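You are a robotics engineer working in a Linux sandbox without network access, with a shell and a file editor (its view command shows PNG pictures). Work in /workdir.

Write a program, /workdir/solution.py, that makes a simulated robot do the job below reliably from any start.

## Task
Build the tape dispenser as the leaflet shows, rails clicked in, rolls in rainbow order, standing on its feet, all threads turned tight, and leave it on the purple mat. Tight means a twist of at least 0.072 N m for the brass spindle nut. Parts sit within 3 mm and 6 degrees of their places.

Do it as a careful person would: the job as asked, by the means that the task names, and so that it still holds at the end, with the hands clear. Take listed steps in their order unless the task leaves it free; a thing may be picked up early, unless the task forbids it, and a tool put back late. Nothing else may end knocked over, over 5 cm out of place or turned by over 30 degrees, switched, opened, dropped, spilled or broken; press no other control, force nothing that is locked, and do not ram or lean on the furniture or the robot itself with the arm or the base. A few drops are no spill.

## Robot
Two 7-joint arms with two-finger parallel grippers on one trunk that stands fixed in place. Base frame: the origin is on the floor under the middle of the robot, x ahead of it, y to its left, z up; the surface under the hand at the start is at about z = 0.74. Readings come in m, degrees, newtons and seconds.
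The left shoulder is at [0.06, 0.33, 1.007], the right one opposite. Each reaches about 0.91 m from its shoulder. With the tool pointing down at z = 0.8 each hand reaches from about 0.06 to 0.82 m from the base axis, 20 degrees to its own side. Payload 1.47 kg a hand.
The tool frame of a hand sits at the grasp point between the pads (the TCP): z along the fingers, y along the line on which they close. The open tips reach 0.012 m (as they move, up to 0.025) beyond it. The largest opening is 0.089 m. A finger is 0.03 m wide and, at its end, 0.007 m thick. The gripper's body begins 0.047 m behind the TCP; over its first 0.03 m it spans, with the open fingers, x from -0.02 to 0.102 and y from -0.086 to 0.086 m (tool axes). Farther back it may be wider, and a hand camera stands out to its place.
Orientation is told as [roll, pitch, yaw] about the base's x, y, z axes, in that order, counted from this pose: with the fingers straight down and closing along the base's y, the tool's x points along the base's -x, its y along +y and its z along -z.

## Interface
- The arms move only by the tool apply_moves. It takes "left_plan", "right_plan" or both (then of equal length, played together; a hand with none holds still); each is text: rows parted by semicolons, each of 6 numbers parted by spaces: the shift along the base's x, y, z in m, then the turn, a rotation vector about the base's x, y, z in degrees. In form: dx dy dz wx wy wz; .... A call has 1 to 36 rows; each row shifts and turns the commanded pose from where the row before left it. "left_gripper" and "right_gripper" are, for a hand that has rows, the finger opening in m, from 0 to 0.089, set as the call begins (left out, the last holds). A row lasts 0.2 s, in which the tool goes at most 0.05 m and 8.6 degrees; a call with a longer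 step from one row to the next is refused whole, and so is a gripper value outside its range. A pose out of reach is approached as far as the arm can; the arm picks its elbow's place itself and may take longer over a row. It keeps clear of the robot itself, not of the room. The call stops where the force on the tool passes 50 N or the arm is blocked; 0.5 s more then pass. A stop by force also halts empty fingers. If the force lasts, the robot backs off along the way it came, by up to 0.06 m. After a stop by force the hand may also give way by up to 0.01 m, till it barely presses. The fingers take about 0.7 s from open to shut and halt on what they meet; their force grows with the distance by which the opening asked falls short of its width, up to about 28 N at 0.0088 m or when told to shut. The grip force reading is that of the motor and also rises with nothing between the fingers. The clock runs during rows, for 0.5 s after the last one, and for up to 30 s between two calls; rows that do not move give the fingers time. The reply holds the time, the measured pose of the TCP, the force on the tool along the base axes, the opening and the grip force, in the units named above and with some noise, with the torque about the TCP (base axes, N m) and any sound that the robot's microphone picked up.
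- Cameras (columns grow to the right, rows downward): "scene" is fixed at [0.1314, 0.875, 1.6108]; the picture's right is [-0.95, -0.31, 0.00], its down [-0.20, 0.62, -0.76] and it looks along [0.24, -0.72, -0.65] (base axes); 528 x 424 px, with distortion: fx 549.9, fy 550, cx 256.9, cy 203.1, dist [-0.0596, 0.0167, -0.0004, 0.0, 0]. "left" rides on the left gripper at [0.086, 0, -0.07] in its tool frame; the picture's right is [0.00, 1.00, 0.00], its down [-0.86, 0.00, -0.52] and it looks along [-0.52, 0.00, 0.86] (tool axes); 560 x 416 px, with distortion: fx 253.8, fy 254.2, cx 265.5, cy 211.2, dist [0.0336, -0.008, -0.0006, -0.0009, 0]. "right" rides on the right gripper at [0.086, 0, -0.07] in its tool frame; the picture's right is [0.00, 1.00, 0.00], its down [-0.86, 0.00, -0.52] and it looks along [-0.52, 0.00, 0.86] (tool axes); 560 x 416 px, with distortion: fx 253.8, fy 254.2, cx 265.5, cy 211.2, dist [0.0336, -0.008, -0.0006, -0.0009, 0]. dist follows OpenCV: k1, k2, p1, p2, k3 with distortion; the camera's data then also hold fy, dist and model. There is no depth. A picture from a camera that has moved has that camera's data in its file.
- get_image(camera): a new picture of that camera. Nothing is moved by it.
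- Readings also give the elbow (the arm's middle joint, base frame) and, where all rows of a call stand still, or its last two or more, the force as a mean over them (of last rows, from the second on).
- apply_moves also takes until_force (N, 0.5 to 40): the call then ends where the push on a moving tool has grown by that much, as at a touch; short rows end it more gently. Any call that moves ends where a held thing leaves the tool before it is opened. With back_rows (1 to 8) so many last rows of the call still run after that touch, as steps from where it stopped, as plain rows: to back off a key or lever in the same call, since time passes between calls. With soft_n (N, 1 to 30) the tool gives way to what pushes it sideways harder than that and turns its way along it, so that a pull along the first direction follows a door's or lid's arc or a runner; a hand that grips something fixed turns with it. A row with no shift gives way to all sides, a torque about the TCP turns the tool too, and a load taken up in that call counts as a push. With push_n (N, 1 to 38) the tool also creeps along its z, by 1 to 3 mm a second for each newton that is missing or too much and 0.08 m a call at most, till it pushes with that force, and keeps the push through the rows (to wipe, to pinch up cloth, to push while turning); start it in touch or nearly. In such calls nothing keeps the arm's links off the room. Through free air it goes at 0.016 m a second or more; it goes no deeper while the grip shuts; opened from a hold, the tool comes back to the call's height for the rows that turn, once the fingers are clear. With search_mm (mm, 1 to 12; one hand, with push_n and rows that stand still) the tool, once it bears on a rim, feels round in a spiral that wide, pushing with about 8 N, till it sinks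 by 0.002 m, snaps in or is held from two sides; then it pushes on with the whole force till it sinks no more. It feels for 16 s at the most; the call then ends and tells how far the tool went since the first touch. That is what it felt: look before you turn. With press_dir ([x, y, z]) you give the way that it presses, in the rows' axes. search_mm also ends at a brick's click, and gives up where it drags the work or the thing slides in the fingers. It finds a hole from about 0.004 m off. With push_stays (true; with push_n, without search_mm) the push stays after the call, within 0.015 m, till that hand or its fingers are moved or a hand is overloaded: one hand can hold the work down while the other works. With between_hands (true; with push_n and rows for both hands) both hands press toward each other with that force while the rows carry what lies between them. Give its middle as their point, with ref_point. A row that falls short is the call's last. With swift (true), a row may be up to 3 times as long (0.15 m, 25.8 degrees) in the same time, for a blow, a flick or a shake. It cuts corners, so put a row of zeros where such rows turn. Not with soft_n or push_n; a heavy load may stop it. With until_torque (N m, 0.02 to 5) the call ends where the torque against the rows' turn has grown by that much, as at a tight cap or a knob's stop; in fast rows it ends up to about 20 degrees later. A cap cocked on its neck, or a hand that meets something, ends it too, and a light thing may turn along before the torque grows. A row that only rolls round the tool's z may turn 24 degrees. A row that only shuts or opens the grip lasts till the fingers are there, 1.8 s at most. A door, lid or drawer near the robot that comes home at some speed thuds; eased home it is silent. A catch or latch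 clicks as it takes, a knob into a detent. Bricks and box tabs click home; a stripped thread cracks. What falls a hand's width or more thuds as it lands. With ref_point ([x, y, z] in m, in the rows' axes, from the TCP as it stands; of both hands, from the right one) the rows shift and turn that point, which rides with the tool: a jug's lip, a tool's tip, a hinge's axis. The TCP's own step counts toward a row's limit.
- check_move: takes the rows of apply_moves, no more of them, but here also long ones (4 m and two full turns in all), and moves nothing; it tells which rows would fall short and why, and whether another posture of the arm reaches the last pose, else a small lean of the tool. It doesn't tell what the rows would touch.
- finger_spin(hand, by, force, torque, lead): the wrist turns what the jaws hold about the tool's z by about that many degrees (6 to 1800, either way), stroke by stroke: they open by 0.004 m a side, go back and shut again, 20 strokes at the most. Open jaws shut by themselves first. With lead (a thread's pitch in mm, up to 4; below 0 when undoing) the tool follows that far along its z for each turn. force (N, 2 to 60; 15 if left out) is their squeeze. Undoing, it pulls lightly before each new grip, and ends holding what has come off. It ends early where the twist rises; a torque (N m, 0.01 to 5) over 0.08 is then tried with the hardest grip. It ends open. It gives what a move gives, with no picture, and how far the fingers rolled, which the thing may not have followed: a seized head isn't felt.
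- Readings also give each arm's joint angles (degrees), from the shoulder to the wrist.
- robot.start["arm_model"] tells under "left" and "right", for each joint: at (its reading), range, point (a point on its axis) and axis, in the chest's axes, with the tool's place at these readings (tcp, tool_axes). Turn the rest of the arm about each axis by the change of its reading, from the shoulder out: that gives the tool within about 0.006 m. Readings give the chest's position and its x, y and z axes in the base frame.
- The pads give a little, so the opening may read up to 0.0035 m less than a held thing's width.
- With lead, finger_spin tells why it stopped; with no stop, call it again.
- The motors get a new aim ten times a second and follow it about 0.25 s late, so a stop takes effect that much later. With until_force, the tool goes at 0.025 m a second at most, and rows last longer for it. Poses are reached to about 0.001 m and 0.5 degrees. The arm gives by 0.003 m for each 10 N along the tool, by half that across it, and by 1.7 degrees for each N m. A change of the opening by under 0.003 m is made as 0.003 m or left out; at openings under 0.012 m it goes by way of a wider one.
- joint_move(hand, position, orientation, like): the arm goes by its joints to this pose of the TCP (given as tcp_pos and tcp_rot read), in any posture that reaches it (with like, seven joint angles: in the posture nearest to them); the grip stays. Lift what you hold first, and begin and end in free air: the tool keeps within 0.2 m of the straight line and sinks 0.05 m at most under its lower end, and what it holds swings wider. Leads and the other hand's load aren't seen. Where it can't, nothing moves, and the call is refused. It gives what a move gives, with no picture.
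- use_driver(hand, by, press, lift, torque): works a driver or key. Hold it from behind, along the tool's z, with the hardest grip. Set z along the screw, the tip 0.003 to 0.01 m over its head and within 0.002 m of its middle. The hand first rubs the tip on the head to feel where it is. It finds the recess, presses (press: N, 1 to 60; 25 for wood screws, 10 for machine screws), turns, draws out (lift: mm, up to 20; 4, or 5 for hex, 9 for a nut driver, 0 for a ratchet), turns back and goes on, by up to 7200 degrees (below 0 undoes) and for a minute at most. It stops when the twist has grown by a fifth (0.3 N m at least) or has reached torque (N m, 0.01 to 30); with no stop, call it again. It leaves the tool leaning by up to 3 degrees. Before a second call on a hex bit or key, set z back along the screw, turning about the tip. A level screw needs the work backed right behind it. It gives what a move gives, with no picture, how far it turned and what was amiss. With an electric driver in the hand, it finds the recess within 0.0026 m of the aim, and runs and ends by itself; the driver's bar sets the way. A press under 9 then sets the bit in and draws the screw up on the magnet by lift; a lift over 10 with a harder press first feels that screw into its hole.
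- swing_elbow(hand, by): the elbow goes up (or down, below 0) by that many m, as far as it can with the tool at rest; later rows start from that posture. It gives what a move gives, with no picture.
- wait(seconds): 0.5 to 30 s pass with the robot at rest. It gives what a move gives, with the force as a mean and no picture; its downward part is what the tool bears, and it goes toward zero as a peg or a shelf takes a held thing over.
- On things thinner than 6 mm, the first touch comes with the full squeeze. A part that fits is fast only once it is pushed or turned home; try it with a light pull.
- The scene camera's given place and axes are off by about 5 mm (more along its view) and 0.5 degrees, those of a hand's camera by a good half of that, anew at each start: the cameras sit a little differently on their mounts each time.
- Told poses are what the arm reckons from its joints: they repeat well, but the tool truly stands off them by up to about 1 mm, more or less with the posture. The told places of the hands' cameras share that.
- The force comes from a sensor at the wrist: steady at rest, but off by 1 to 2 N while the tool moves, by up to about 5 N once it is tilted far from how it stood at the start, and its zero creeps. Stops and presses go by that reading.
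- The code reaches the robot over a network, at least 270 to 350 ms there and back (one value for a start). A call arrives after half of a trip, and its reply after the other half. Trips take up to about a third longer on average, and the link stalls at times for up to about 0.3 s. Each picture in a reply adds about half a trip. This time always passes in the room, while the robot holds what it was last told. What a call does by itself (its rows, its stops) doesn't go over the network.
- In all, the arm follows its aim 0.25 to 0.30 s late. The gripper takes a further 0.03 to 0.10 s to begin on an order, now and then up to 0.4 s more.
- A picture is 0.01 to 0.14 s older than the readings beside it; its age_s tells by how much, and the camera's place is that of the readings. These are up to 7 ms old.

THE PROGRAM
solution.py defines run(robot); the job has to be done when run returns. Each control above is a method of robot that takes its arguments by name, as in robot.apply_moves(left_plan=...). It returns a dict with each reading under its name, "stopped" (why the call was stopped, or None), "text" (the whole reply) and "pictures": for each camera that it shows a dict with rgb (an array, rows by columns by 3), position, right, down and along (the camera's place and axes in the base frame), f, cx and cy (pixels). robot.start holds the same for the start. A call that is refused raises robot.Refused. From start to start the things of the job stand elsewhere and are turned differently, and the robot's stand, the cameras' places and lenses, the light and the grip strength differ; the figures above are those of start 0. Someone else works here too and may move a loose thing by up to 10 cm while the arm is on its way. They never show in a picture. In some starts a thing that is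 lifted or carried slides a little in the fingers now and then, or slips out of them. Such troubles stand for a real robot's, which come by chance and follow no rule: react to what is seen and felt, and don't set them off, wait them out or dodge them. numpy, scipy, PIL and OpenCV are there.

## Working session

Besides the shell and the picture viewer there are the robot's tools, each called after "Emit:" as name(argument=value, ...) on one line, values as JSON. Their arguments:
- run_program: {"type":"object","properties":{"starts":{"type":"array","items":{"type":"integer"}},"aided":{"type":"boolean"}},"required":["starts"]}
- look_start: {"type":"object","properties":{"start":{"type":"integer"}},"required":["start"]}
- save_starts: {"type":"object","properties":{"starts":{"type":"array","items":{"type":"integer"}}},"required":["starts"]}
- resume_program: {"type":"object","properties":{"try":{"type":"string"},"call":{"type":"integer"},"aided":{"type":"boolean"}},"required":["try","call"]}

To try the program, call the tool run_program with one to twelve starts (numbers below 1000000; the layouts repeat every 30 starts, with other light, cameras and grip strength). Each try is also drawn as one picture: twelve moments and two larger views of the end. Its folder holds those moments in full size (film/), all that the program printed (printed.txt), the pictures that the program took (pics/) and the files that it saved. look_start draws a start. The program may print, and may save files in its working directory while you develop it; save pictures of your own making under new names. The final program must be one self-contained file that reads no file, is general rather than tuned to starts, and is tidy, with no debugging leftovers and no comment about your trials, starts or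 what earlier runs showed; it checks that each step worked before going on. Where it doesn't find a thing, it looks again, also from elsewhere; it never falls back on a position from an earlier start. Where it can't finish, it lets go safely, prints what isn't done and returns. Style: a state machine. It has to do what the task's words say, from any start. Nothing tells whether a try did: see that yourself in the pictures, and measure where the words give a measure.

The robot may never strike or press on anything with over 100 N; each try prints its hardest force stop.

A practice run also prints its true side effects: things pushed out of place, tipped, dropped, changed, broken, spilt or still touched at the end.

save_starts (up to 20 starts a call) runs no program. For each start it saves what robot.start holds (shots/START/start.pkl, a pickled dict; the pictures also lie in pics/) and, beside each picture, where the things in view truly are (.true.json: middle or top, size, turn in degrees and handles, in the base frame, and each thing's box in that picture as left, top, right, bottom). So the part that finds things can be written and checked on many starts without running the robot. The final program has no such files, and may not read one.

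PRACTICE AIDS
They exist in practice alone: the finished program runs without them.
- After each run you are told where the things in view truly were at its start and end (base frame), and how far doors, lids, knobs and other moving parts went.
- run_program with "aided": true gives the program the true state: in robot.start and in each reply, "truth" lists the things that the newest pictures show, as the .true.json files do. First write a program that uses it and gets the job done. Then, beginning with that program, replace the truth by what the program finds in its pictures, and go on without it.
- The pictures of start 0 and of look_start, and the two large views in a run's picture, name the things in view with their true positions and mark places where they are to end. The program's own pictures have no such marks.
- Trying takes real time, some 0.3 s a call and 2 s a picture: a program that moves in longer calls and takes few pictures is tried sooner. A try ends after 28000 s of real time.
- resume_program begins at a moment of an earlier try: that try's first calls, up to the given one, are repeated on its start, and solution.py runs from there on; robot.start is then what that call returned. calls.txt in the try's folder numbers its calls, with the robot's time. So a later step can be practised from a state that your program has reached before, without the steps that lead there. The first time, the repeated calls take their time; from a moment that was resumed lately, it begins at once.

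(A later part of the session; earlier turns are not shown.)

```bash
cd /workdir && ls && wc -l src/*.py && cat dev/plan.py && cat build.sh
```

```text
build.sh
dev
old
pics
runs
shots
solution.py
src
start0
tab.py
  114 src/a_geometry.py
  185 src/b_shapes.py
  270 src/c_vision.py
   78 src/d_search.py
  216 src/e_arm.py
  175 src/f_parts.py
  149 src/g_table.py
  172 src/h_hands.py
  370 src/i_steps.py
 1729 total
exec(open('/workdir/dev/pv.py').read())
class Fake:
    def __init__(s,st): s.start=st
def world(k):
    st=pickle.load(open(f'/workdir/shots/{k}/start.pkl','rb')); T={}
    for c in('scene','left','right'):
        for t in json.load(open(f'/workdir/shots/{k}/pics/000_{c}.true.json'))['things']: T.setdefault(t['name'],t)
    b=Builder(Fake(st)); t=b.table; m=T['purple mat']; M=Pose(m['top'],turn(EZ*(m['yaw']+90)))
    t.mat=M([(x,y,0) for x,y in((-.18,-.395),(.18,-.395),(.18,.395),(-.18,.395))])[:,:2].astype(np.float32)
    def at(name,off=0,rel=None):
        if name not in T: return M@Pose(rel)
        e=T[name]; P=Pose((*e['centre'][:2],MAT_TOP),turn(EZ*(e['yaw']+90))); return P@Pose((0,off,0))
    t.frame.pose=at('dispenser frame',0.003); t.plate.pose=at('end plate',0.003,(0,-0.18,0)); t.nut.pose=at('brass spindle nut',0,(0.007,-0.3,0))
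    for r in t.rolls: r.pose=at(r.colour+' washi roll')
    t.spare.pose=at('black washi roll'); t.place(t.block,M@Pose((0.118,-0.25,0)))
    return b
def dry(b,out):
    t=b.table; H=b.hands
    if not b.well_placed():
        pl=b.work_place(); f=t.frame
        arms=sorted(H.arms,key=lambda arm: arm.distance(f.pose.p)-0.1*(arm is b.right))
        arm,g=H.choose_grasp(f,[(a,wrap(f.pose.yaw-pl.yaw)/2) for a in arms]); out.append('move '+arm.hand[0]+('' if arm.reaches(pl@f.pose.inverse()@g) else ' UNREACH')); f.pose=pl
    pl=t.frame.pose; s=''
    for p in list(t.to_fit):
        if p is t.nut:
            if not b.nut_is_handy(): out.append('UNHANDY')
            b.left.bracing=True
        arms=sorted((a for a in H.arms if not a.bracing),key=lambda a:max(a.distance(p.pose.p),a.distance(pl.p)))
        arm,g=H.choose_grasp(p,[(a,b.fitting_side(a,p)) for a in arms])
        arm.load,arm.grip=p,g.inverse()@p.pose; p.pose=None; t.racked.pop(p,None)
        seat=b.seating(arm)
        s+=' %s%d>%s'%(arm.hand[0],arm.side(g),'%d'%arm.side(pl@seat@arm.grip.inverse()) if seat else 'NONE')+('!%d'%arm.skew if abs(arm.skew)>1 else '')
        arm.load=None; t.to_fit.remove(p); t.frame.attach(p)
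    out.append('L %.2f R %.2f'%(b.left.distance(pl.p),b.right.distance(pl.p))+s)
if __name__=='__main__':
  for k in range(30):
    b=world(k); t0=time.time(); out=[]
    try: dry(b,out)
    except Setback as e: out.append(str(e))
    print(k,'%.1fs'%(time.time()-t0),*out)
#!/bin/bash
# build.sh [dev [extra files]] : concatenates src into solution.py
cd /workdir
python - "$@" <<'P'
import glob,sys
s="\n\n\n".join(open(f).read().strip("\n") for f in sorted(glob.glob("src/[a-z]_*.py")))+"\n"
if sys.argv[1:]:
    s+=open("dev/trace.py").read()
    for f in sys.argv[2:]: s+="\n"+open(f).read()
open("solution.py","w").write(s)
compile(s,"solution.py","exec")
P
```

```bash
cd /workdir && cat src/a_geometry.py src/b_shapes.py src/c_vision.py
```

```text
"""Builds the washi tape dispenser with a two-armed robot.

The work is a state machine that follows the leaflet: rails, rolls, end plate, nut, and
then the dispenser is turned onto its feet. Parts are found in the hand cameras' pictures
by fitting their outlines. Lengths are in metres and angles in degrees unless noted.
"""
import collections
import contextlib
import copy
import enum
import functools
import itertools

import cv2
import numpy as np
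from scipy.ndimage import gaussian_filter1d
from scipy.optimize import minimize
from scipy.spatial import ConvexHull, cKDTree
from scipy.spatial.transform import Rotation

# ----------------------------------------------------------------------------- geometry

EX, EY, EZ = np.eye(3)
TOOL_DOWN = np.diag([-1.0, 1.0, -1.0])


def vec(*values):
    return np.array(values, float)


def norm(v):
    return np.linalg.norm(v, axis=-1)


def unit(v):
    return v / (norm(v)[..., None] + 1e-12)


def turn(rotvec):
    """Rotation matrix of a rotation vector in degrees."""
    return cv2.Rodrigues(np.radians(np.asarray(rotvec, float)))[0]


def rotvec_of(R):
    return Rotation.from_matrix(R).as_rotvec(degrees=True)


def wrap(angle, period=360.0):
    return (angle + period / 2) % period - period / 2


def bearing(v):
    return float(np.degrees(np.arctan2(v[1], v[0])))


def angle_between(a, b):
    return float(np.degrees(np.arccos(np.clip(unit(a) @ unit(b), -1, 1))))


def tool_axes(side, lean=0.0):
    """The tool pointing down with its camera at the bearing side, fingers leaning that way."""
    return turn(EZ * (side + 180)) @ TOOL_DOWN @ turn(EY * lean)


def swing_of(R):
    """The shortest turn that leans a tool from straight down to these axes."""
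    return unit(np.cross(-EZ, R[:, 2])) * angle_between(-EZ, R[:, 2])


def side_of(R):
    """The bearing of the tool's camera once the tool is swung back to straight down."""
    return bearing(turn(-swing_of(R)) @ R[:, 0])


class Pose:
    """A rigid placement. pose @ pose composes, pose(points) maps points out of the frame."""

    def __init__(self, p=(0, 0, 0), R=np.eye(3)):
        self.p, self.R = np.array(p, float), np.array(R, float)

    def __call__(self, points):
        return np.asarray(points, float) @ self.R.T + self.p

    def __matmul__(self, other):
        return Pose(self(other.p), self.R @ other.R)

    def inverse(self):
        return Pose(-self.p @ self.R, self.R.T)

    def shifted(self, shift):
        return Pose(self.p + shift, self.R)

    def raised(self, height):
        return self.shifted(EZ * height)

    def turned(self, rotvec, pivot=None):
        R, pivot = turn(rotvec), self.p if pivot is None else pivot
        return Pose(pivot + R @ (self.p - pivot), R @ self.R)

    def backed(self, distance):
        return self.shifted(-distance * self.axis)

    @property
    def axis(self):
        return self.R[:, 2]

    @property
    def yaw(self):
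        return bearing(self.R[:, 0])

    @property
    def tilt(self):
        return angle_between(self.axis, EZ)


# ------------------------------------------------------------------------------- shapes

MAT_TOP = 0.752
PLATE_THICK = 0.012
RAIL_HOLES = (vec(0.033, -0.015, 0), vec(-0.033, -0.015, 0))
FOOT_EDGE, HEAD_EDGE = -0.030, 0.024
SPINDLE_SHOULDER, SPINDLE_TOP = 0.120, 0.141
RAIL_LENGTH, RAIL_SEAT = 0.126, 0.004
SOCKETS = (vec(0, 0.028, RAIL_SEAT), vec(0, -0.028, RAIL_SEAT))
RAILS_WIDTH = 0.078
BLOCK_TOP = 0.036
ROLL_RADIUS, ROLL_HEIGHT = 0.020, 0.015
NUT_HEIGHT, NUT_PITCH = 0.014, 0.001
RAINBOW = ("red", "orange", "yellow", "green", "teal", "blue", "purple")

# Middle and half width of hue, and least saturation, in a picture balanced on the mat.
COLOURS = {
    "red": (354, 15, 0.30), "orange": (26, 11, 0.36), "yellow": (51, 13, 0.26),
    "green": (112, 32, 0.18), "teal": (178, 22, 0.20), "blue": (226, 20, 0.28),
    "purple": (272, 20, 0.30), "wood": (14, 19, 0.17), "brass": (38, 20, 0.38),
}


def ring(radius, z, at=(0.0, 0.0), n=36):
    a = np.arange(n) * 2 * np.pi / n
    return np.c_[at[0] + radius * np.cos(a), at[1] + radius * np.sin(a), np.full(n, z)]


def rounded(corners, radius):
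    """A convex polygon with its corners rounded."""
    corners, points = np.array(corners, float), []
    for i, corner in enumerate(corners):
        a, b = unit(corners[i - 1] - corner), unit(corners[(i + 1) % len(corners)] - corner)
        half = np.arccos(a @ b) / 2
        middle = corner + unit(a + b) * radius / np.sin(half)
        first, last = (corner + d * radius / np.tan(half) - middle for d in (a, b))
        points += [middle + radius * unit(first + (last - first) * t) for t in np.linspace(0, 1, 5)]
    return np.array(points)


class Solid:
    """A convex piece of a thing. A flat one is a mark on a face, such as a hole's rim."""

    def __init__(self, vertices, colour=None, flat=False):
        self.vertices, self.colour, self.flat = np.array(vertices, float), colour, flat
        if not flat:
            self.planes = np.unique(np.round(ConvexHull(self.vertices).equations, 6), axis=0)

    def crossing(self, eye, points):
        """Whether the rays from eye (at 0) through points (at 1) meet the solid, and where."""
        gap = self.planes[:, :3] @ eye + self.planes[:, 3] + 1e-4
        rate = (points - eye) @ self.planes[:, :3].T
        t = -gap / np.where(np.abs(rate) < 1e-12, 1e-12, rate)
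        enter = np.where(rate < 0, t, -np.inf).max(1)
        leave = np.where(rate >= 0, t, np.inf).min(1)
        return (enter < leave) & (leave > 0), enter

    def moved(self, pose):
        solid = copy.copy(self)
        solid.vertices = pose(self.vertices)
        if not self.flat:
            normals = self.planes[:, :3] @ pose.R.T
            solid.planes = np.c_[normals, self.planes[:, 3] - normals @ pose.p]
        return solid

    def faces(self, eye):
        """Whether it shows to the eye. A mark does from the side on which its corners run anticlockwise."""
        a, b, c = self.vertices[:3]
        return not self.flat or np.cross(b - a, c - b) @ (eye - a) > 0


def lathe(profile, colour=None, at=(0.0, 0.0)):
    return Solid(np.vstack([ring(r, z, at) for r, z in profile]), colour)


def disc(radius, z, colour=None, at=(0.0, 0.0)):
    return Solid(ring(radius, z, at), colour, flat=True)


def prism(outline, low, high, colour=None):
    return Solid(np.vstack([np.c_[outline, np.full(len(outline), z)] for z in (low, high)]), colour)


def box(xs, ys, zs, colour=None):
    return Solid([(x, y, z) for x in xs for y in ys for z in zs], colour)


def placed(shape, pose):
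    return [solid.moved(pose) for solid in shape]


PLATE_OUTLINE = rounded([(-0.050, FOOT_EDGE), (0.050, FOOT_EDGE), (0.046, -0.006), (0.018, HEAD_EDGE),
                         (-0.018, HEAD_EDGE), (-0.046, -0.006)], 0.0047)
SIDE = [prism(PLATE_OUTLINE, 0, PLATE_THICK, "wood")] + [disc(0.0052, PLATE_THICK, "hole", h) for h in RAIL_HOLES]
END_PLATE = SIDE + [disc(0.0059, PLATE_THICK, "hole")]
FRAME = SIDE + [lathe([(0.0115, PLATE_THICK), (0.0115, 0.1167), (0.010, 0.1185)], "wood"),
                lathe([(0.005, 0.1185), (0.005, 0.1306), (0.004, 0.1316)], "wood"),
                lathe([(0.003, 0.1316), (0.003, SPINDLE_TOP - 0.001), (0.002, SPINDLE_TOP)], "brass")]
RAIL = [lathe([(0.006, 0.008), (0.006, 0.116)]),
        lathe([(0.004, 0.116), (0.004, 0.123), (0.0026, RAIL_LENGTH)]),
        lathe([(0.003, 0.0), (0.004, 0.002), (0.004, 0.008)])]
# A rail mirrors what is around it. Only when it lies does its middle strip have a colour of its own.
LYING_RAIL = [lathe([(0.0045, 0.010), (0.0045, 0.115)], "steel"), lathe([(0.004, 0.0), (0.004, 0.008)], "dark")] + RAIL[:2]
BLOCK = [box((-0.015, 0.015), (-0.05, 0.05), (0, BLOCK_TOP), "wood")]
NUT = [lathe([(0.0108, 0), (0.0108, NUT_HEIGHT - 0.0008), (0.010, NUT_HEIGHT)], "brass"),
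       disc(0.010, NUT_HEIGHT, "brass")]
ROLLS = {colour: [lathe([(ROLL_RADIUS, 0), (ROLL_RADIUS, ROLL_HEIGHT)], colour), disc(0.0133, ROLL_HEIGHT)]
         for colour in RAINBOW + ("dark",)}
ENVELOPE = [prism(PLATE_OUTLINE, 0, SPINDLE_SHOULDER + PLATE_THICK + NUT_HEIGHT)]
FOOTPRINT = np.array([(x, FOOT_EDGE, z) for x in (-0.05, 0.05) for z in (0, SPINDLE_SHOULDER + PLATE_THICK)])

FULL_OPEN = 0.089


def tip_reach(opening):
    """How far the finger tips lie beyond the TCP: the fingers swing on links."""
    return 0.055 * np.sqrt(1 - (opening / 0.110 - 0.149) ** 2) - 0.0290


@functools.lru_cache(maxsize=64)
def fingers(opening):
    """The fingers in the tool's frame, and the links that carry them."""
    tip, blades, links = tip_reach(opening), [], []
    root = tip - 0.040
    pad = rounded([(-0.0149, root), (0.0149, root), (0.0149, tip - 0.0015), (-0.0149, tip - 0.0015)], 0.0032)
    back = rounded([(-0.0156, root), (0.0156, root), (0.0156, tip), (-0.0156, tip)], 0.004)
    for sign in (-1, 1):
        def across(*depths):
            return [sign * (opening / 2 + d) for d in depths]
        blades += [Solid([(x, y, z) for x, z in pad for y in across(0.0002, 0.0022)], "dark"),
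                   Solid([(x, y, z) for x, z in back for y in across(0.0022, 0.0075)], "dark"),
                   box((-0.0062, 0.0062), across(0.0022, 0.0154), (root, tip - 0.0106), "dark")]
        knuckle = [(y, z) for y in across(0.002, 0.030) for z in (tip - 0.051, tip - 0.039)]
        pivots = [(sign * y, -0.067) for y in (0.005, 0.068 + 0.2 * opening)]
        links.append(Solid([(x, y, z) for x in (-0.018, 0.018) for y, z in knuckle + pivots]))
    return blades, links


def slab(outline, half_width):
    """A piece of the gripper from its outline as seen along the closing line."""
    return Solid([(x, y, z) for x, z in outline for y in (-half_width, half_width)])


BODY = [slab([(-0.020, -0.047), (0.031, -0.047), (0.038, -0.15), (-0.038, -0.15)], 0.051),
        slab([(0.073, -0.078), (0.098, -0.064), (0.109, -0.089), (0.086, -0.105), (0.033, -0.130)], 0.015),
        slab([(-0.057, -0.080), (-0.030, -0.080), (-0.030, -0.125), (-0.057, -0.125)], 0.025),
        lathe([(0.055, -0.30), (0.055, -0.145)])]


def gripper(opening):
    return sum(fingers(opening), BODY)


def cloud(shape, spacing=0.005):
    """Points along the edges of a shape's pieces, for telling how near it comes to the hand."""
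    points = []
    for solid in shape:
        if not solid.flat:
            for triangle in solid.vertices[ConvexHull(solid.vertices).simplices]:
                for a, b in zip(triangle, np.roll(triangle, 1, 0)):
                    points.append(np.linspace(a, b, 2 + int(norm(b - a) / spacing)))
    points = np.vstack(points)
    return points[np.unique(np.round(points / spacing), axis=0, return_index=True)[1]]


def clearance(solids, pose, points):
    """The least distance from the solids, placed at the pose, to the points (0.1 at most)."""
    local, least = pose.inverse()(points), 0.1
    for solid in solids:
        if not solid.flat:
            near = local[((local > solid.vertices.min(0) - least) & (local < solid.vertices.max(0) + least)).all(1)]
            if len(near):
                least = min(least, (near @ solid.planes[:, :3].T + solid.planes[:, 3]).max(1).min())
    return least


def lowest(solids, pose):
    return min(pose(solid.vertices)[:, 2].min() for solid in solids)


def above(solids, level):
    """The corners of what stands out above a level, of each upright solid that does."""
    return [np.maximum(solid.vertices, (-np.inf, -np.inf, level)) for solid in solids
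            if solid.vertices[:, 2].max() > level]

# ------------------------------------------------------------------------------- vision

MAT_COLOUR = vec(0.78, 0.70, 0.84)
PALM = box((-0.03, 0.036), (-0.04, 0.04), (-0.066, -0.060))


class View:
    """One picture of a hand's camera, which sits at mount in the frame of the tool."""

    def __init__(self, picture, tool, opening, mount):
        self.tool, self.opening, self.mount = tool, opening, mount
        self.focal = vec(picture["f"], picture.get("fy", picture["f"]))
        self.centre = vec(picture["cx"], picture["cy"])
        self.dist = np.array(picture.get("dist", np.zeros(5)), float)
        rgb = picture["rgb"].astype(np.float32) / 255
        self.size = vec(rgb.shape[1], rgb.shape[0])
        self.light = rgb ** 2.2
        smooth = cv2.GaussianBlur(rgb, (0, 0), 0.8)
        r, g, b = cv2.split(smooth)
        lilac = (b > 1.02 * g) & (b < 1.4 * g) & (r > 0.97 * g) & (r < 1.3 * g) & (g > 0.3) & (b < 0.99)
        lilac[int(0.9 * len(lilac)):] = False
        mat = np.median(smooth[lilac], 0) if lilac.mean() > 0.02 else MAT_COLOUR
        balanced = (smooth * MAT_COLOUR / mat).astype(np.float32)
        self.hue, self.saturation, self.value = cv2.split(cv2.cvtColor(balanced, cv2.COLOR_RGB2HSV))
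        self.lilac = balanced @ vec(0.5, -1, 0.5) / (self.value + 0.05)
        self.glare = (r > 0.93) & (g > 0.93)
        self.masks = {}
        self.free = self.unhidden(sum(fingers(opening), []))

    @property
    def camera(self):
        return self.tool @ self.mount

    def covered(self, bodies):
        """The pixels that convex bodies with these corners cover, with a margin."""
        hidden = np.zeros(self.hue.shape, np.uint8)
        for corners in bodies:
            cv2.fillConvexPoly(hidden, cv2.convexHull(self.project(corners).round().astype(np.int32)), 1)
        return cv2.dilate(hidden, np.ones((7, 7))) > 0

    def unhidden(self, solids):
        """The pixels that neither these solids of the tool nor the gripper's body cover."""
        hidden = self.covered(self.tool(solid.vertices) for solid in solids + [PALM])
        hidden[:4] = hidden[:, :4] = hidden[:, -4:] = hidden[int(0.92 * len(hidden)):] = True
        return ~hidden

    def without(self, solids, level=0.0):
        """The same view with the pixels left out that these solids cover where they rise above the level."""
        view = copy.copy(self)
        view.free = self.free & ~self.covered(above(solids, level))
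        return view

    def project(self, points, camera=None):
        camera = camera or self.camera
        c = (points - camera.p) @ camera.R
        depth = np.maximum(c[..., 2], 1e-3)
        x, y = np.clip(c[..., 0] / depth, -1.8, 1.8), np.clip(c[..., 1] / depth, -1.8, 1.8)
        k1, k2, p1, p2, k3 = self.dist
        r2 = x * x + y * y
        gain = 1 + r2 * (k1 + r2 * (k2 + r2 * k3))
        u = x * gain + 2 * p1 * x * y + p2 * (r2 + 2 * x * x)
        v = y * gain + p1 * (r2 + 2 * y * y) + 2 * p2 * x * y
        return np.stack([u, v], -1) * self.focal + self.centre

    def on_level(self, pixels, z=MAT_TOP):
        """Where the rays of these pixels meet the height z."""
        K = np.array([[self.focal[0], 0, self.centre[0]], [0, self.focal[1], self.centre[1]], [0, 0, 1]])
        xy = cv2.undistortPoints(np.asarray(pixels, float).reshape(-1, 1, 2), K, self.dist).reshape(-1, 2)
        camera = self.camera
        rays = np.c_[xy, np.ones(len(xy))] @ camera.R.T
        return camera.p + rays * ((z - camera.p[2]) / np.minimum(rays[:, 2], -1e-3))[:, None]

    def at(self, image, pixels):
        index = np.clip(np.round(pixels), 0, self.size - 1).astype(int)
        return image[index[..., 1], index[..., 0]]

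    def mask(self, colour):
        if colour not in self.masks:
            hue, saturation, value = self.hue, self.saturation, self.value
            if colour == "dark":
                mask = (value < 0.42) & (saturation * value < 0.09) & ((value < 0.28) | (self.lilac < 0.07))
            elif colour == "steel":
                mask = (self.lilac < 0.06) & (saturation < 0.15) & (value > 0.2)
            elif colour == "mat":
                mask = (np.abs(wrap(hue - 280)) < 50) & (saturation < 0.28) & (saturation > 0.06) & (value > 0.3)
            else:
                middle, half_width, least = COLOURS[colour]
                mask = (np.abs(wrap(hue - middle)) < half_width) & (saturation > least) & (value > 0.1)
                mask &= saturation * value > (0.12 if colour in RAINBOW else 0.05)
                if colour == "brass":
                    mask |= (self.glare | (np.abs(hue - 52) < 18) & (value > 0.8)) & (self.lilac < 0.02)
            self.masks[colour] = mask.astype(np.float32)
        return self.masks[colour]

    def mat_area(self):
        """The pixels within the mat's outline."""
        if "area" not in self.masks:
            mat = cv2.morphologyEx((self.mask("mat") * self.free).astype(np.uint8), cv2.MORPH_OPEN, np.ones((9, 9)))
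            _, labels, stats, _ = cv2.connectedComponentsWithStats(mat)
            sizes = stats[:, cv2.CC_STAT_AREA] * (np.arange(len(stats)) > 0)
            points = cv2.findNonZero((sizes[labels] > max(0.2 * sizes.max(), 2000)).astype(np.uint8))
            self.masks["area"] = np.zeros_like(mat)
            if points is not None:
                cv2.fillConvexPoly(self.masks["area"], cv2.convexHull(points), 1)
        return self.masks["area"]

    def share(self, points, colour=None):
        """The share of these points that are in sight and, if one is given, show the colour."""
        return float(self.at(self.free * self.mask(colour) if colour else self.free, self.project(points)).mean())

    def outline(self, shape, pose, around=(), free=None):
        """Points on the shape's visible outline: in its frame, as pixels, their normals, colours."""
        camera, found = self.camera, []
        eye = pose.inverse()(camera.p)
        for solid in shape:
            local = (camera.inverse() @ pose)(solid.vertices)
            if local[:, 2].min() < 0.015 or not solid.faces(eye):
                continue
            first = cv2.convexHull((1000 * local[:, :2] / local[:, 2:]).astype(np.float32), returnPoints=False)[:, 0]
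            second = np.roll(first, -1)
            pixels = self.project(pose(solid.vertices))
            sides = pixels[second] - pixels[first]
            ends = np.r_[0, np.cumsum(norm(sides))]
            along = np.arange(1.0, ends[-1], max(2.0, ends[-1] / 150))
            i = np.searchsorted(ends, along) - 1
            part = ((along - ends[i]) / norm(sides)[i])[:, None]
            points = solid.vertices[first[i]] * (1 - part) + solid.vertices[second[i]] * part
            pixels = self.project(pose(points))
            keep = self.at(self.free if free is None else free, pixels)
            for other in shape:
                if other is not solid and not other.flat:
                    met, enter = other.crossing(eye, points)
                    alike = other.colour == solid.colour and not solid.flat
                    keep &= ~(met & (alike | (enter < 0.998)))
            for other in around:
                if not other.flat:
                    met, enter = other.crossing(camera.p, pose(points))
                    keep &= ~(met & (enter < 0.998))
            normals = unit(sides[i]) @ [[0, -1], [1, 0]]
            found.append((points[keep], pixels[keep], normals[keep], np.full(keep.sum(), str(solid.colour), "U8")))
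        return [np.concatenate(column) for column in zip(*found)] if found else [np.zeros((0, 3))] * 4

    def edges(self, pixels, normals, colours, reach):
        """The likeliest edge along each normal: its distance in pixels and its strength."""
        step = 0.25 if reach < 4 else 0.5
        t = np.arange(-reach - 4, reach + 4.01, step)
        sideways = normals @ [[0, 1], [-1, 0]]
        grid = pixels[:, None] + normals[:, None] * t[None, :, None]

        def profile(image, offset=0.0):
            at = (grid + offset * sideways[:, None]).astype(np.float32)
            return cv2.remap(image, at[..., 0], at[..., 1], cv2.INTER_LINEAR, borderMode=cv2.BORDER_REPLICATE)

        light = sum(profile(self.light, offset) for offset in (-1, 0, 1)) / 3
        change = gaussian_filter1d(light, 0.7 / step, axis=1, order=1) / step
        level = gaussian_filter1d(light, 2.5 / step, axis=1) + 0.004
        shade = (change * unit(level)).sum(2)
        size = norm(change - 0.5 * shade[..., None] * unit(level))
        size = np.where((colours == "hole")[:, None], np.maximum(0.5 * shade, 0), size)
        peak = (size >= np.roll(size, 1, 1)) & (size > np.roll(size, -1, 1)) & (np.abs(t) <= reach)
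        strength = size / norm(level) ** 0.55
        merit = np.minimum(strength, 0.08) * peak * np.exp(-0.5 * (t / reach) ** 2)
        merit[np.isin(colours, ("wood", "dark"))[:, None] & (change[..., 2] < 0.15 * norm(change))] *= 0.1
        for colour in set(colours) - {"None", "hole"}:
            rows, shift = colours == colour, int((3.5 if colour == "wood" else 2.5) / step)
            inside = gaussian_filter1d(profile(self.mask(colour))[rows], 1 / step, axis=1)
            merit[rows] *= 0.2 + np.clip(np.roll(inside, shift, 1) - np.roll(inside, -shift, 1), 0, 1)
        rows, best = np.arange(len(pixels)), np.clip(merit.argmax(1), 1, len(t) - 2)
        a, b, c = (size[rows, best + k] for k in (-1, 0, 1))
        fine = np.clip((a - c) / (2 * (a - 2 * b + c) - 1e-12), -1, 1)
        return t[best] + step * fine, np.where(merit[rows, best] > 0, strength[rows, best], 0)


def spread(shift, tilt=0.0, yaw=0.0, height=None):
    """How far a fit may move a thing from its guess: x, y, z and turns about them."""
    return vec(shift, shift, shift if height is None else height, tilt, tilt, yaw)


ON_MAT = spread(0.02, yaw=20, height=0.0)
PERCHED = spread(0.0015, tilt=1.5, yaw=2, height=0.004)
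ADRIFT = spread(0.02, tilt=15, yaw=20, height=0.01)
FIXED = spread(0.0)
MOUNT_SPREAD = spread(0.008, 0.3, 0.3)


class Match:
    """A fitted pose. support is the share of its visible outline, of count points, that lies on edges."""

    def __init__(self, pose, support, count):
        self.pose, self.support, self.count = pose, support, count

    def merit(self, count):
        """The support, if it rests on so many points at least."""
        return self.support if self.count >= count else 0.0


def fit(views, shape, guess, freedom, reaches=(8, 5, 3, 2, 1.5), around=(), axes=np.eye(3), pivot=(0, 0, 0)):
    """Fit a shape's outline to the edges in the views. freedom counts in axes, about the shape's pivot."""
    pivot = guess(pivot)

    def pose_of(x):
        return guess.turned(axes @ (x[3:] * freedom[3:]), pivot).shifted(axes @ (x[:3] * freedom[:3]))

    def trace(x):
        return [(view,) + tuple(view.outline(shape, pose_of(x), around)) for view in views]

    x, support, count = snap_to_edges(trace, lambda x, view, points: view.project(pose_of(x)(points)), freedom > 0, reaches)
    return Match(pose_of(x), support, count)


def snap_to_edges(trace, project, active, reaches):
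    """Move the unknowns x, each of prior spread 1, until the traced outlines lie on edges."""
    x, support, count = np.zeros(len(active)), 0.0, 0
    steps = np.eye(len(x))[active] * 1e-3
    for reach in reaches:
        errors, slopes, strengths = [], [], []
        for view, points, pixels, normals, colours in trace(x):
            if len(points):
                distance, strength = view.edges(pixels, normals, colours, reach)
                errors.append(distance)
                strengths.append(strength)
                moves = [((project(x + s, view, points) - pixels) * normals).sum(1) / 1e-3 for s in steps]
                slopes.append(np.array(moves).reshape(len(steps), len(points)).T)
        if not errors:
            return x, 0.0, 0
        error, J, strength = np.concatenate(errors), np.vstack(slopes), np.concatenate(strengths)
        trust, move = np.clip(strength / 0.025, 0, 1) ** 2, np.zeros(len(steps))
        for width in np.geomspace(reach, max(reach / 5, 0.35), 6):
            weight = trust / (1 + ((error - J @ move) / width) ** 2) ** 2 / max(width, 1.0) ** 2
            move = np.linalg.solve((J.T * weight) @ J + np.eye(len(steps)), J.T @ (weight * error) - x[active])
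        x[active] += move
        support, count = float(np.mean((np.abs(error - J @ move) < 0.8) & (strength > 0.008))), len(error)
    return x, support, count


def calibrate(views, shape=None, guess=None):
    """Find where the views' camera sits on the tool: from the fingers and, if given, a thing on the mat."""
    mount = views[0].mount
    freedom = np.r_[MOUNT_SPREAD, FIXED if shape is None else spread(0.01, yaw=5, height=0.003)]

    def mount_of(x):
        return mount @ Pose(x[:3] * freedom[:3], turn(x[3:6] * freedom[3:6]))

    def pose_of(x):
        return guess.turned(x[9:] * freedom[9:]).shifted(x[6:9] * freedom[6:9])

    def trace(x):
        traces = []
        for view in views:
            view.mount = mount_of(x)
            blades, links = fingers(view.opening)
            points, *rest = view.outline(blades, view.tool, free=view.unhidden(links))
            traces.append((view, np.c_[view.tool(points), np.zeros(len(points))], *rest))
            if shape is not None:
                points, *rest = view.outline(shape, pose_of(x))
                traces.append((view, np.c_[points, np.ones(len(points))], *rest))
        return traces

    def project(x, view, points):
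        world = pose_of(x)(points[:, :3]) if points[0, 3] else points[:, :3]
        return view.project(world, view.tool @ mount_of(x))

    reaches = (24, 16, 10, 6, 4, 2.5, 1.5, 1.5) if shape is None else (4, 2.5, 1.5, 1.5)
    x, support, count = snap_to_edges(trace, project, freedom > 0, reaches)
    for view in views:
        view.mount = mount_of(x)
        view.free = view.unhidden(sum(fingers(view.opening), []))
    return Match(mount_of(x), support, count), None if shape is None else pose_of(x)
```

```bash
cd /workdir && cat src/d_search.py src/e_arm.py src/f_parts.py
```

```text
# ------------------------------------------------------------------------------- search


def templates(view, shape, pose):
    """For each colour of a shape, weights that favour it where it shows and not around the shape."""
    solids = [solid for solid in placed(shape, pose) if solid.faces(view.camera.p)]
    solids.sort(key=lambda solid: -norm(solid.vertices - view.camera.p).max())
    hulls = [cv2.convexHull(view.project(solid.vertices).astype(np.float32))[:, 0] for solid in solids]
    low = np.floor(np.vstack(hulls).min(0)).astype(int) - 6
    width, height = np.minimum(np.ceil(np.vstack(hulls).max(0)).astype(int) + 7 - low, 700)
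    colours, labels = list({solid.colour: None for solid in solids}), np.zeros((height, width), np.uint8)
    for solid, hull in zip(solids, hulls):
        cv2.fillConvexPoly(labels, np.round((hull - low) * 16).astype(np.int32), 1 + colours.index(solid.colour), shift=4)
    whole = np.minimum(labels, 1)
    rim = cv2.dilate(whole, np.ones((11, 11))) - cv2.dilate(whole, np.ones((3, 3)))
    areas = {colour: cv2.erode(np.uint8(labels == 1 + i), np.ones((3, 3)))
             for i, colour in enumerate(colours) if colour not in (None, "hole")}
    total = sum(np.sqrt(area.sum()) for area in areas.values())
    return low, {colour: np.float32((area / area.sum() - rim / max(rim.sum(), 1)) * np.sqrt(area.sum()) / total)
                 for colour, area in areas.items() if area.any()}


def likeness(view, shape, pose, roam=0):
    """How well its colours fill the shape (1 at best) if it may roam by so many pixels, and its shift."""
    low, weights = templates(view, shape, pose)
    scores = np.zeros((2 * roam + 1, 2 * roam + 1), np.float32)
    for colour, weight in weights.items():
        size = (weight.shape[1] + 2 * roam, weight.shape[0] + 2 * roam)
        window = cv2.warpAffine((view.mask(colour) - 0.5) * view.free, np.c_[np.eye(2), roam - low], size)
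        scores += cv2.matchTemplate(window, weight, cv2.TM_CCORR)
    _, best, _, place = cv2.minMaxLoc(scores)
    return best, np.array(place) - roam


def blobs(mask):
    """The middles and the sizes, in pixels, of the largest patches of a mask."""
    _, _, stats, middles = cv2.connectedComponentsWithStats(
        cv2.morphologyEx(mask.astype(np.uint8), cv2.MORPH_OPEN, np.ones((2, 2))))
    areas = stats[:, cv2.CC_STAT_AREA]
    return [(middles[i], np.sqrt(areas[i])) for i in np.argsort(-areas[1:])[:10] + 1 if 25 <= areas[i] < 30000]


def search(view, shape, anchors, rests, patches):
    """The likeliest poses of a shape that lies in one of its rests, with one of its anchors on a patch."""
    guesses = []
    for middle, size in patches:
        tried = []
        for rest, anchor in itertools.product(rests, anchors):
            level = MAT_TOP + rest(anchor)[2]
            start = view.on_level(middle, level)[0]
            pose = rest.shifted(start - rest(anchor))
            score, shift = likeness(view, shape, pose, roam=12 + int(size / 3))
            tried.append((score, pose.shifted(view.on_level(middle + shift, level)[0] - start)))
        guesses += likeliest(tried, 2)
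    return [pose for _, pose in likeliest(guesses, 5)]


def likeliest(guesses, count):
    return [guess for guess in sorted(guesses, key=lambda guess: -guess[0])[:count] if guess[0] > 0.4]


def climb(views, shape, guess, freedom, pivot):
    """Move a shape from a guess to where its colours fill it best."""
    steps = np.diag(freedom)[freedom > 0] / 8

    def pose_of(x):
        return guess.turned((x @ steps)[3:], guess(pivot)).shifted((x @ steps)[:3])

    start = np.vstack([np.zeros(len(steps)), np.eye(len(steps))])
    best = minimize(lambda x: -np.mean([likeness(view, shape, pose_of(x))[0] for view in views]), start[0],
                    method="Nelder-Mead", options=dict(initial_simplex=start, maxfev=18 * len(steps)))
    return pose_of(best.x)


def resting(shape, tilt=(0, 0, 0), step=360, span=360):
    """The poses in which a shape, tilted so, lies on level ground: one for each step of yaw."""
    poses = [Pose(R=turn(EZ * yaw) @ turn(tilt)) for yaw in range(0, span, step)]
    return [pose.raised(-lowest(shape, pose)) for pose in poses]
# --------------------------------------------------------------------------------- arms

CAMERA_MOUNT = Pose((0.086, 0, -0.07), turn(EY * -31.1) @ turn(EZ * 90))


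class Setback(Exception):
    """A step did not work and has to be tried again."""


class Kinematics:
    """One arm's chain of joints, from the model that the robot tells."""

    def __init__(self, model, chest):
        self.at, self.limits = np.array(model["at"]), np.array(model["range"])
        self.points, self.axes = chest(model["point"]), unit(np.array(model["axis"])) @ chest.R.T
        self.tool = chest @ Pose(model["tcp"], Rotation.from_matrix(np.array(model["tool_axes"]).T).as_matrix())
        self.shoulder = self.points[0]
        self.sense = np.sign(self.axes[0, 2])

    def forward(self, angles):
        link, points, axes = Pose(), [], []
        for axis, point, change in zip(self.axes, self.points, angles - self.at):
            points.append(link(point))
            axes.append(link.R @ axis)
            link = link @ Pose().turned(axis * change, point)
        return link @ self.tool, np.array(points), np.array(axes)

    def heading(self, pose):
        return bearing(pose.p - self.shoulder)

    def approach(self, angles, pose):
        """Move all joints but the third toward a pose. Gives the angles and whether they got there."""
        angles, free = angles.copy(), [0, 1, 3, 4, 5, 6]
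        for _ in range(25):
            tool, points, axes = self.forward(angles)
            error = np.r_[pose.p - tool.p, 0.3 * np.radians(rotvec_of(pose.R @ tool.R.T))]
            if norm(error) < 5e-4:
                return angles, True
            J = np.hstack([np.cross(axes, tool.p - points), 0.3 * axes])[free].T
            step = np.degrees(np.linalg.solve(J.T @ J + 1e-4 * np.eye(6), J.T @ error))
            angles[free] += step * min(1.0, 25 / np.abs(step).max())
        return angles, False

    def solve(self, pose):
        """Joint angles for a pose with the elbow straight up, or None where that is not easy to reach."""
        heading, swing = self.heading(pose), swing_of(pose.R)
        angles = vec(self.sense * heading, 10, 0, 120, 0, 50, -self.sense * wrap(side_of(pose.R) - heading))
        wrist = pose.backed(0.25).p
        for share in np.linspace(1, 0, 1 + int(norm(swing) // 15))[:-1]:
            angles, _ = self.approach(angles, pose.turned(-swing * share, (pose.p + wrist) / 2))
        angles, there = self.approach(angles, pose)
        inside = (angles > self.limits[:, 0] + 12) & (angles < self.limits[:, 1] - 12)
        high = self.forward(angles)[1][5, 2] > MAT_TOP + 0.09
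        return angles if there and inside.all() and high and angles[3] > 48 else None


class Link:
    """The line to the robot. It keeps the latest readings and the sounds heard."""

    def __init__(self, robot):
        self.robot, self.readings, self.sounds = robot, robot.start, ""

    def call(self, control, **arguments):
        try:
            self.readings = getattr(self.robot, control)(**arguments)
        except self.robot.Refused as refusal:
            raise Setback(f"the robot refused a move: {refusal}")
        self.sounds += " ".join(line for line in self.readings["text"].splitlines() if line.startswith("heard"))
        return self.readings["stopped"]


class Arm:
    """One arm. target is its commanded pose; load is the part that it holds, at grip in the tool's frame."""

    def __init__(self, link, hand):
        self.link, self.hand, start = link, hand, link.robot.start
        chest = Pose(start["chest position"], np.array(start["chest axes"]).T)
        self.kinematics = Kinematics(start["arm_model"][hand], chest)
        self.rest = Pose(self.kinematics.shoulder * (1, 1.4, 0) + (0.27, 0, 1.0), tool_axes(0))
        self.mount, self.tuned = CAMERA_MOUNT, False
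        self.load = self.grip = self.span = None
        self.bracing = False
        self.target = self.pose

    def reading(self, name):
        return np.array(self.link.readings[f"{self.hand}_{name}"])

    @property
    def pose(self):
        return Pose(self.reading("tcp_pos"),
                    Rotation.from_euler("xyz", self.reading("tcp_rot"), degrees=True).as_matrix() @ TOOL_DOWN)

    @property
    def width(self):
        return float(self.reading("width"))

    @property
    def held(self):
        """Where the load is."""
        return self.pose @ self.grip

    @property
    def skew(self):
        """The lean that the tool has when its load is upright."""
        return bearing((-self.grip.axis[2], self.grip.axis[0]))

    def solids(self, opening=0.0):
        """The gripper and its load, in the tool's frame."""
        return gripper(round(max(self.width, opening), 3)) + (placed(self.load.shape, self.grip) if self.load else [])

    def facing(self, point, side, lean=0.0):
        """The tool's pose at a point with the camera on that side of the arm's heading."""
        return Pose(point, tool_axes(self.kinematics.heading(Pose(point)) + side, lean))

    def side(self, pose):
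        """On which side of the arm's heading the camera is at this pose of the tool."""
        return wrap(side_of(pose.R) - self.kinematics.heading(pose))

    def reaches(self, *poses):
        return all(self.kinematics.solve(pose) is not None for pose in poses)

    def distance(self, point):
        return norm((point - self.kinematics.shoulder)[..., :2])

    def view(self, picture):
        return View(picture, self.pose, self.width, self.mount)

    def look(self):
        return self.view(self.link.robot.get_image(camera=self.hand)["pictures"][self.hand])

    def play(self, poses, opening=None, **options):
        """Command one row for each pose. Gives why the rows were stopped, or None."""
        if opening is not None:
            options[f"{self.hand}_gripper"] = float(opening)
        for first in range(0, len(poses), 36):
            chain = [self.target] + poses[first:first + 36]
            rows = [np.r_[b.p - a.p, rotvec_of(b.R @ a.R.T)] for a, b in zip(chain, chain[1:])]
            plan = ";".join(" ".join(f"{value:.6f}" for value in row) for row in rows)
            stopped = self.link.call("apply_moves", **{f"{self.hand}_plan": plan}, **options)
            self.target = chain[-1]
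            if stopped:
                way, off = unit(chain[-1].p - chain[0].p), self.pose.p - chain[-1].p
                on_line = norm(off - way * (way @ off)) < 0.003 and "measured one" not in stopped
                on_line &= norm(rotvec_of(self.pose.R @ chain[-1].R.T)) < 1.5
                self.target = chain[-1].shifted(way * (way @ off)) if on_line else self.pose
            self.check_load()
            if stopped:
                return stopped
        return None

    def seize(self, part, grip):
        """Count what the fingers have shut on as the load."""
        part.lose()
        self.load, self.grip, self.span, part.held = part, grip, self.width, True

    def unload(self):
        part, self.load = self.load, None
        part.lose(self.held)
        return part

    def check_load(self):
        if self.load and self.width < self.span - 0.004:
            raise Setback(f"the {self.unload().name} slipped out of the fingers")

    def release(self, play):
        """Let go of the load. Where it is has to be seen afterwards."""
        self.unload()
        self.set_jaws(min(self.span + play, FULL_OPEN))

    def go(self, *goals, step=0.03, opening=None, still=1, **options):
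        """Go straight through the goals, by at most step in a row."""
        poses = [self.target]
        for goal in goals:
            last = poses[-1]
            shift, rotation = goal.p - last.p, rotvec_of(goal.R @ last.R.T)
            count = int(max(np.ceil(norm(shift) / step - 1e-3), np.ceil(norm(rotation) / 8.3 - 1e-3)))
            poses += [last.turned(rotation * t).shifted(shift * t) for t in np.linspace(0, 1, count + 1)[1:]]
        return self.play(poses[1:] + poses[-1:] * still, opening, **options)

    def feel(self, goal, force, step=0.002):
        """Go slowly to the goal. Tells whether the tool met something on the way."""
        return self.go(goal, step=step, still=0, until_force=force) is not None

    def aim(self, goal, point):
        """Bring a point that rides with the tool closely to where the goal puts it."""
        self.go(goal, step=0.015)
        for _ in range(2):
            miss = (goal(point) - self.pose(point)) * (1, 1, 0)
            if norm(miss) > 0.0008:
                self.target = self.target.shifted(-0.6 * miss)
                self.go(goal)

    def screw(self, angle, step, sink=0.0, pivot=None, **options):
        """Turn about the plumb line through the pivot, clockwise from above, and sink meanwhile."""
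        shares = np.linspace(0, 1, int(np.ceil(abs(angle) / step)) + 1)[1:]
        return self.play([self.target.turned(-EZ * angle * t, pivot).raised(-sink * t) for t in shares], **options)

    def set_jaws(self, opening):
        self.play([self.target] * 4, opening)

    def jump(self, pose):
        """Go by the joints, which also brings the elbow up."""
        angles = Rotation.from_matrix(pose.R @ TOOL_DOWN).as_euler("xyz", degrees=True)
        self.link.call("joint_move", hand=self.hand, position=pose.p.tolist(), orientation=angles.tolist(),
                       like=self.kinematics.solve(pose).tolist())
        self.target = pose

    def line(self, goal, step):
        """Poses from here to the goal, rolling the way that keeps the wrist within its range."""
        ends = []
        for pose in (self.target, goal):
            heading = self.kinematics.heading(pose)
            ends.append(np.r_[pose.p, swing_of(pose.R), heading + wrap(side_of(pose.R) - heading)])
        change = ends[1] - ends[0]
        count = int(max(1, np.ceil(norm(change[:3]) / step), np.ceil(norm(change[3:]) / 8)))
        return [Pose(v[:3], turn(v[3:6]) @ tool_axes(v[6])) for v in np.linspace(*ends, count + 1)]
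# -------------------------------------------------------------------------------- parts


def pinch(point, R, width, beyond, ground=MAT_TOP):
    """The tool's pose that has the point between the fingers, their tips so far beyond it and off the ground."""
    pose = Pose(point - (tip_reach(width) - beyond) * R[:, 2], R)
    return pose.raised(max(0.0, ground + 0.002 - lowest(fingers(width)[0], pose)))


class Part:
    """A thing of the kit. Its pose is None while it is held or lost; seat is where it belongs on the frame.

    A stray is a part that has been lost, and may have come to lie in any way.
    """

    width = 0.0                # how thick it is between the fingers
    play = 0.014               # how much wider than that the jaws open
    pivot = vec(0, 0, 0.008)   # where the fingers hold it
    sides = range(0, 360, 15)  # the turns about its axis with which the hand can hold it
    skews = (0, -15, 15, -30, 30, -45, 45, 90)   # the angles between its axis and the fingers, the best first
    most_skew = 18             # the largest of them with which it can be fitted
    laid_tilt = 0              # how its axis is tilted when it is put down
    spins = range(0, 360, 10)  # the turns about its axis with which it fits its seat
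    entry = SPINDLE_TOP        # the height on the frame at which it begins to mate
    standoff = 0.015           # how far it is held aside to leave the view of its seat free
    slack = vec(0.0006, 0.0003, 0.0006, 0.3, 0.4, 0.5)   # how far it sits otherwise in the fingers than planned

    def __init__(self, name, shape, seat=None):
        self.name, self.shape, self.seat = name, shape, seat
        self.looks, self.points = shape, cloud(shape)
        self.anchors = [shape[0].vertices.mean(0)]
        self.rests, self.tumbles = resting(shape), []
        self.telltale = []
        self.pose = self.last_seen = None
        self.held = self.stray = False

    @property
    def lost(self):
        return self.pose is None and not self.held

    def lose(self, near=None):
        self.pose, self.last_seen = None, near or self.pose or self.last_seen
        self.held, self.stray = False, bool(self.tumbles)

    def rate(self, views, guess, freedom):
        """Fit it about a guess. Gives how well its outline and its colour show there, up to 1, and the pose."""
        match = fit(views, self.shape, guess, freedom, pivot=self.anchors[0])
        return np.sqrt(match.merit(15) * self.fill(views, match.pose)), match.pose

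    def fill(self, views, pose):
        """How well its colours fill what is in sight of it at a pose, from 0 to 1."""
        fills = [likeness(view, self.looks, pose)[0] / max(view.share(pose(self.points)), 0.4) for view in views]
        return np.clip(np.mean(fills), 0, 1)

    def axes(self):
        return self.pose.R

    def holds(self, skew):
        """The points that the fingers may take at this skew, and how far their tips go beyond them."""
        return [(self.pivot, 0.0055)]

    def grasps(self, skew):
        """The tool's poses that hold it at this skew, with the fingers pointing down or not far from it."""
        ground = min(MAT_TOP, lowest(self.shape, self.pose))
        turns = [self.axes() @ tool_axes(side, skew) for side in self.sides]
        return [pinch(self.pose(point), R, self.width, beyond, ground)
                for R in turns if R[2, 2] < -0.57 and abs(R[2, 1]) < (0.1 if skew else 0.4)
                for point, beyond in self.holds(skew)]


class Round(Part):
    """A part that is the same all round its axis."""

    def __init__(self, name, shape, seat=None):
        super().__init__(name, shape, seat)
        self.width = round(2 * self.points[:, 0].max(), 3)

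    def axes(self):
        """Its axes, turned about its own one so that y is level."""
        return turn(EZ * bearing(self.pose.axis + 1e-6 * EX)) @ turn(EY * self.pose.tilt)


class Roll(Round):
    def __init__(self, colour, seat=None):
        super().__init__(f"{colour} roll".replace("dark", "black"), ROLLS[colour], seat)
        self.tumbles = [resting(self.shape, EY * 30, 45), resting(self.shape, EY * 90, 20)]


class Nut(Round):
    def __init__(self):
        super().__init__("nut", NUT, Pose((0, 0, SPINDLE_SHOULDER + PLATE_THICK)))
        self.tumbles = [resting(self.shape, EY * 90, 20)]


class Rail(Round):
    play, pivot, skews, most_skew, laid_tilt = 0.018, vec(0, 0, 0.111), (0, -45, 90, -90), 55, 90
    entry, standoff, slack = PLATE_THICK, 0.0, vec(0.0007, 0.0003, 0.002, 0.3, 1, 0)

    def __init__(self, name, hole):
        super().__init__(name, RAIL, Pose(hole + EZ * RAIL_SEAT))
        self.looks, self.rests, self.tumbles = LYING_RAIL, [], [resting(self.shape, EY * 90, 6)]

    def rate(self, views, guess, freedom):
        if guess.tilt > 45:
            pose = climb(views, self.looks, guess, freedom, self.anchors[0])
            tenon = max(view.share(pose(ring(0.002, 0.004)), "dark") for view in views)
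            return (self.fill(views, pose) + 0.1) * (tenon > 0.3), pose
        match = fit(views, self.shape, guess, freedom, reaches=(12, 8, 5, 3, 2, 1.5))
        return match.merit(40), match.pose

    def holds(self, skew):
        if skew == 0:
            return [(self.pivot, 0.026)]
        return [(EZ * z, 0.004) for z in ((0.095, 0.08) if abs(skew) < self.most_skew else (0.063, 0.10, 0.025))]


class Plate(Part):
    width, play, sides, spins, standoff = HEAD_EDGE - FOOT_EDGE, 0.016, (0, 180), (0,), 0.045
    pivot = vec(0, (HEAD_EDGE + FOOT_EDGE) / 2, 0.0075)

    def __init__(self):
        super().__init__("end plate", END_PLATE, Pose((0, 0, SPINDLE_SHOULDER)))
        self.rests, self.telltale = resting(self.shape, step=20), END_PLATE[-1:]
        self.tumbles = [resting(self.shape, tilt, 20) for tilt in (EX * 20, EX * -20, EY * 12, EY * -12)]


class Block(Part):
    def __init__(self):
        super().__init__("rail block", BLOCK)
        self.rests = resting(self.shape, step=20, span=180)


class Frame(Part):
    """The frame with all that has been fitted to it."""

    width, play, pivot, skews = 0.023, 0.022, vec(0, 0, 0.095), (0,)

    def __init__(self):
        super().__init__("frame", FRAME)
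        self.rests, self.telltale = resting(self.shape, step=20), [FRAME[3]]
        self.firm, self.loose, self.fitted = FRAME, [], []

    def rate(self, views, guess, freedom):
        match = fit(views, self.firm, guess, freedom, around=placed(self.loose, guess))
        return match.merit(40), match.pose

    def attach(self, part):
        """Take a fitted part into the frame's shape. It may cover what the frame was lifted by."""
        solids = placed(part.shape, part.seat)
        self.fitted.append(part)
        self.shape = self.looks = self.shape + solids
        self.points = np.vstack([self.points, part.seat(part.points)])
        if isinstance(part, Roll):
            self.loose, self.telltale = self.loose + solids, []
        else:
            self.firm = self.firm + solids
        if isinstance(part, Roll) and part.seat.p[2] > 0.065:
            self.width, self.pivot = 0.010, vec(0, 0, 0.126)
        elif isinstance(part, Plate):
            self.width, self.pivot = 0.006, vec(0, 0, 0.139)
            self.anchors.append(part.seat(part.anchors[0]))
        elif isinstance(part, Nut):
            self.width, self.pivot = part.width, part.seat(part.pivot)
            self.rests += resting(self.shape, EX * 90, 15)

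    @staticmethod
    def rails_grasp(pose):
        """The grasp of both rails from the side that ends on top, with the camera below."""
        return pinch(pose((0, RAIL_HOLES[0][1], 0.086)), tool_axes(pose.yaw + 90, -67), RAILS_WIDTH, 0.0045)

    @staticmethod
    def tipping(pose):
        """The poses by which it is turned onto its feet on the spot, just above the mat."""
        poses = [pose.turned(pose.R[:, 0] * angle, pose((0, 0, 0.07))) for angle in np.linspace(0, 90, 19)]
        return [step.raised(MAT_TOP + 0.004 - step(FOOTPRINT)[:, 2].min()) for step in poses]
```

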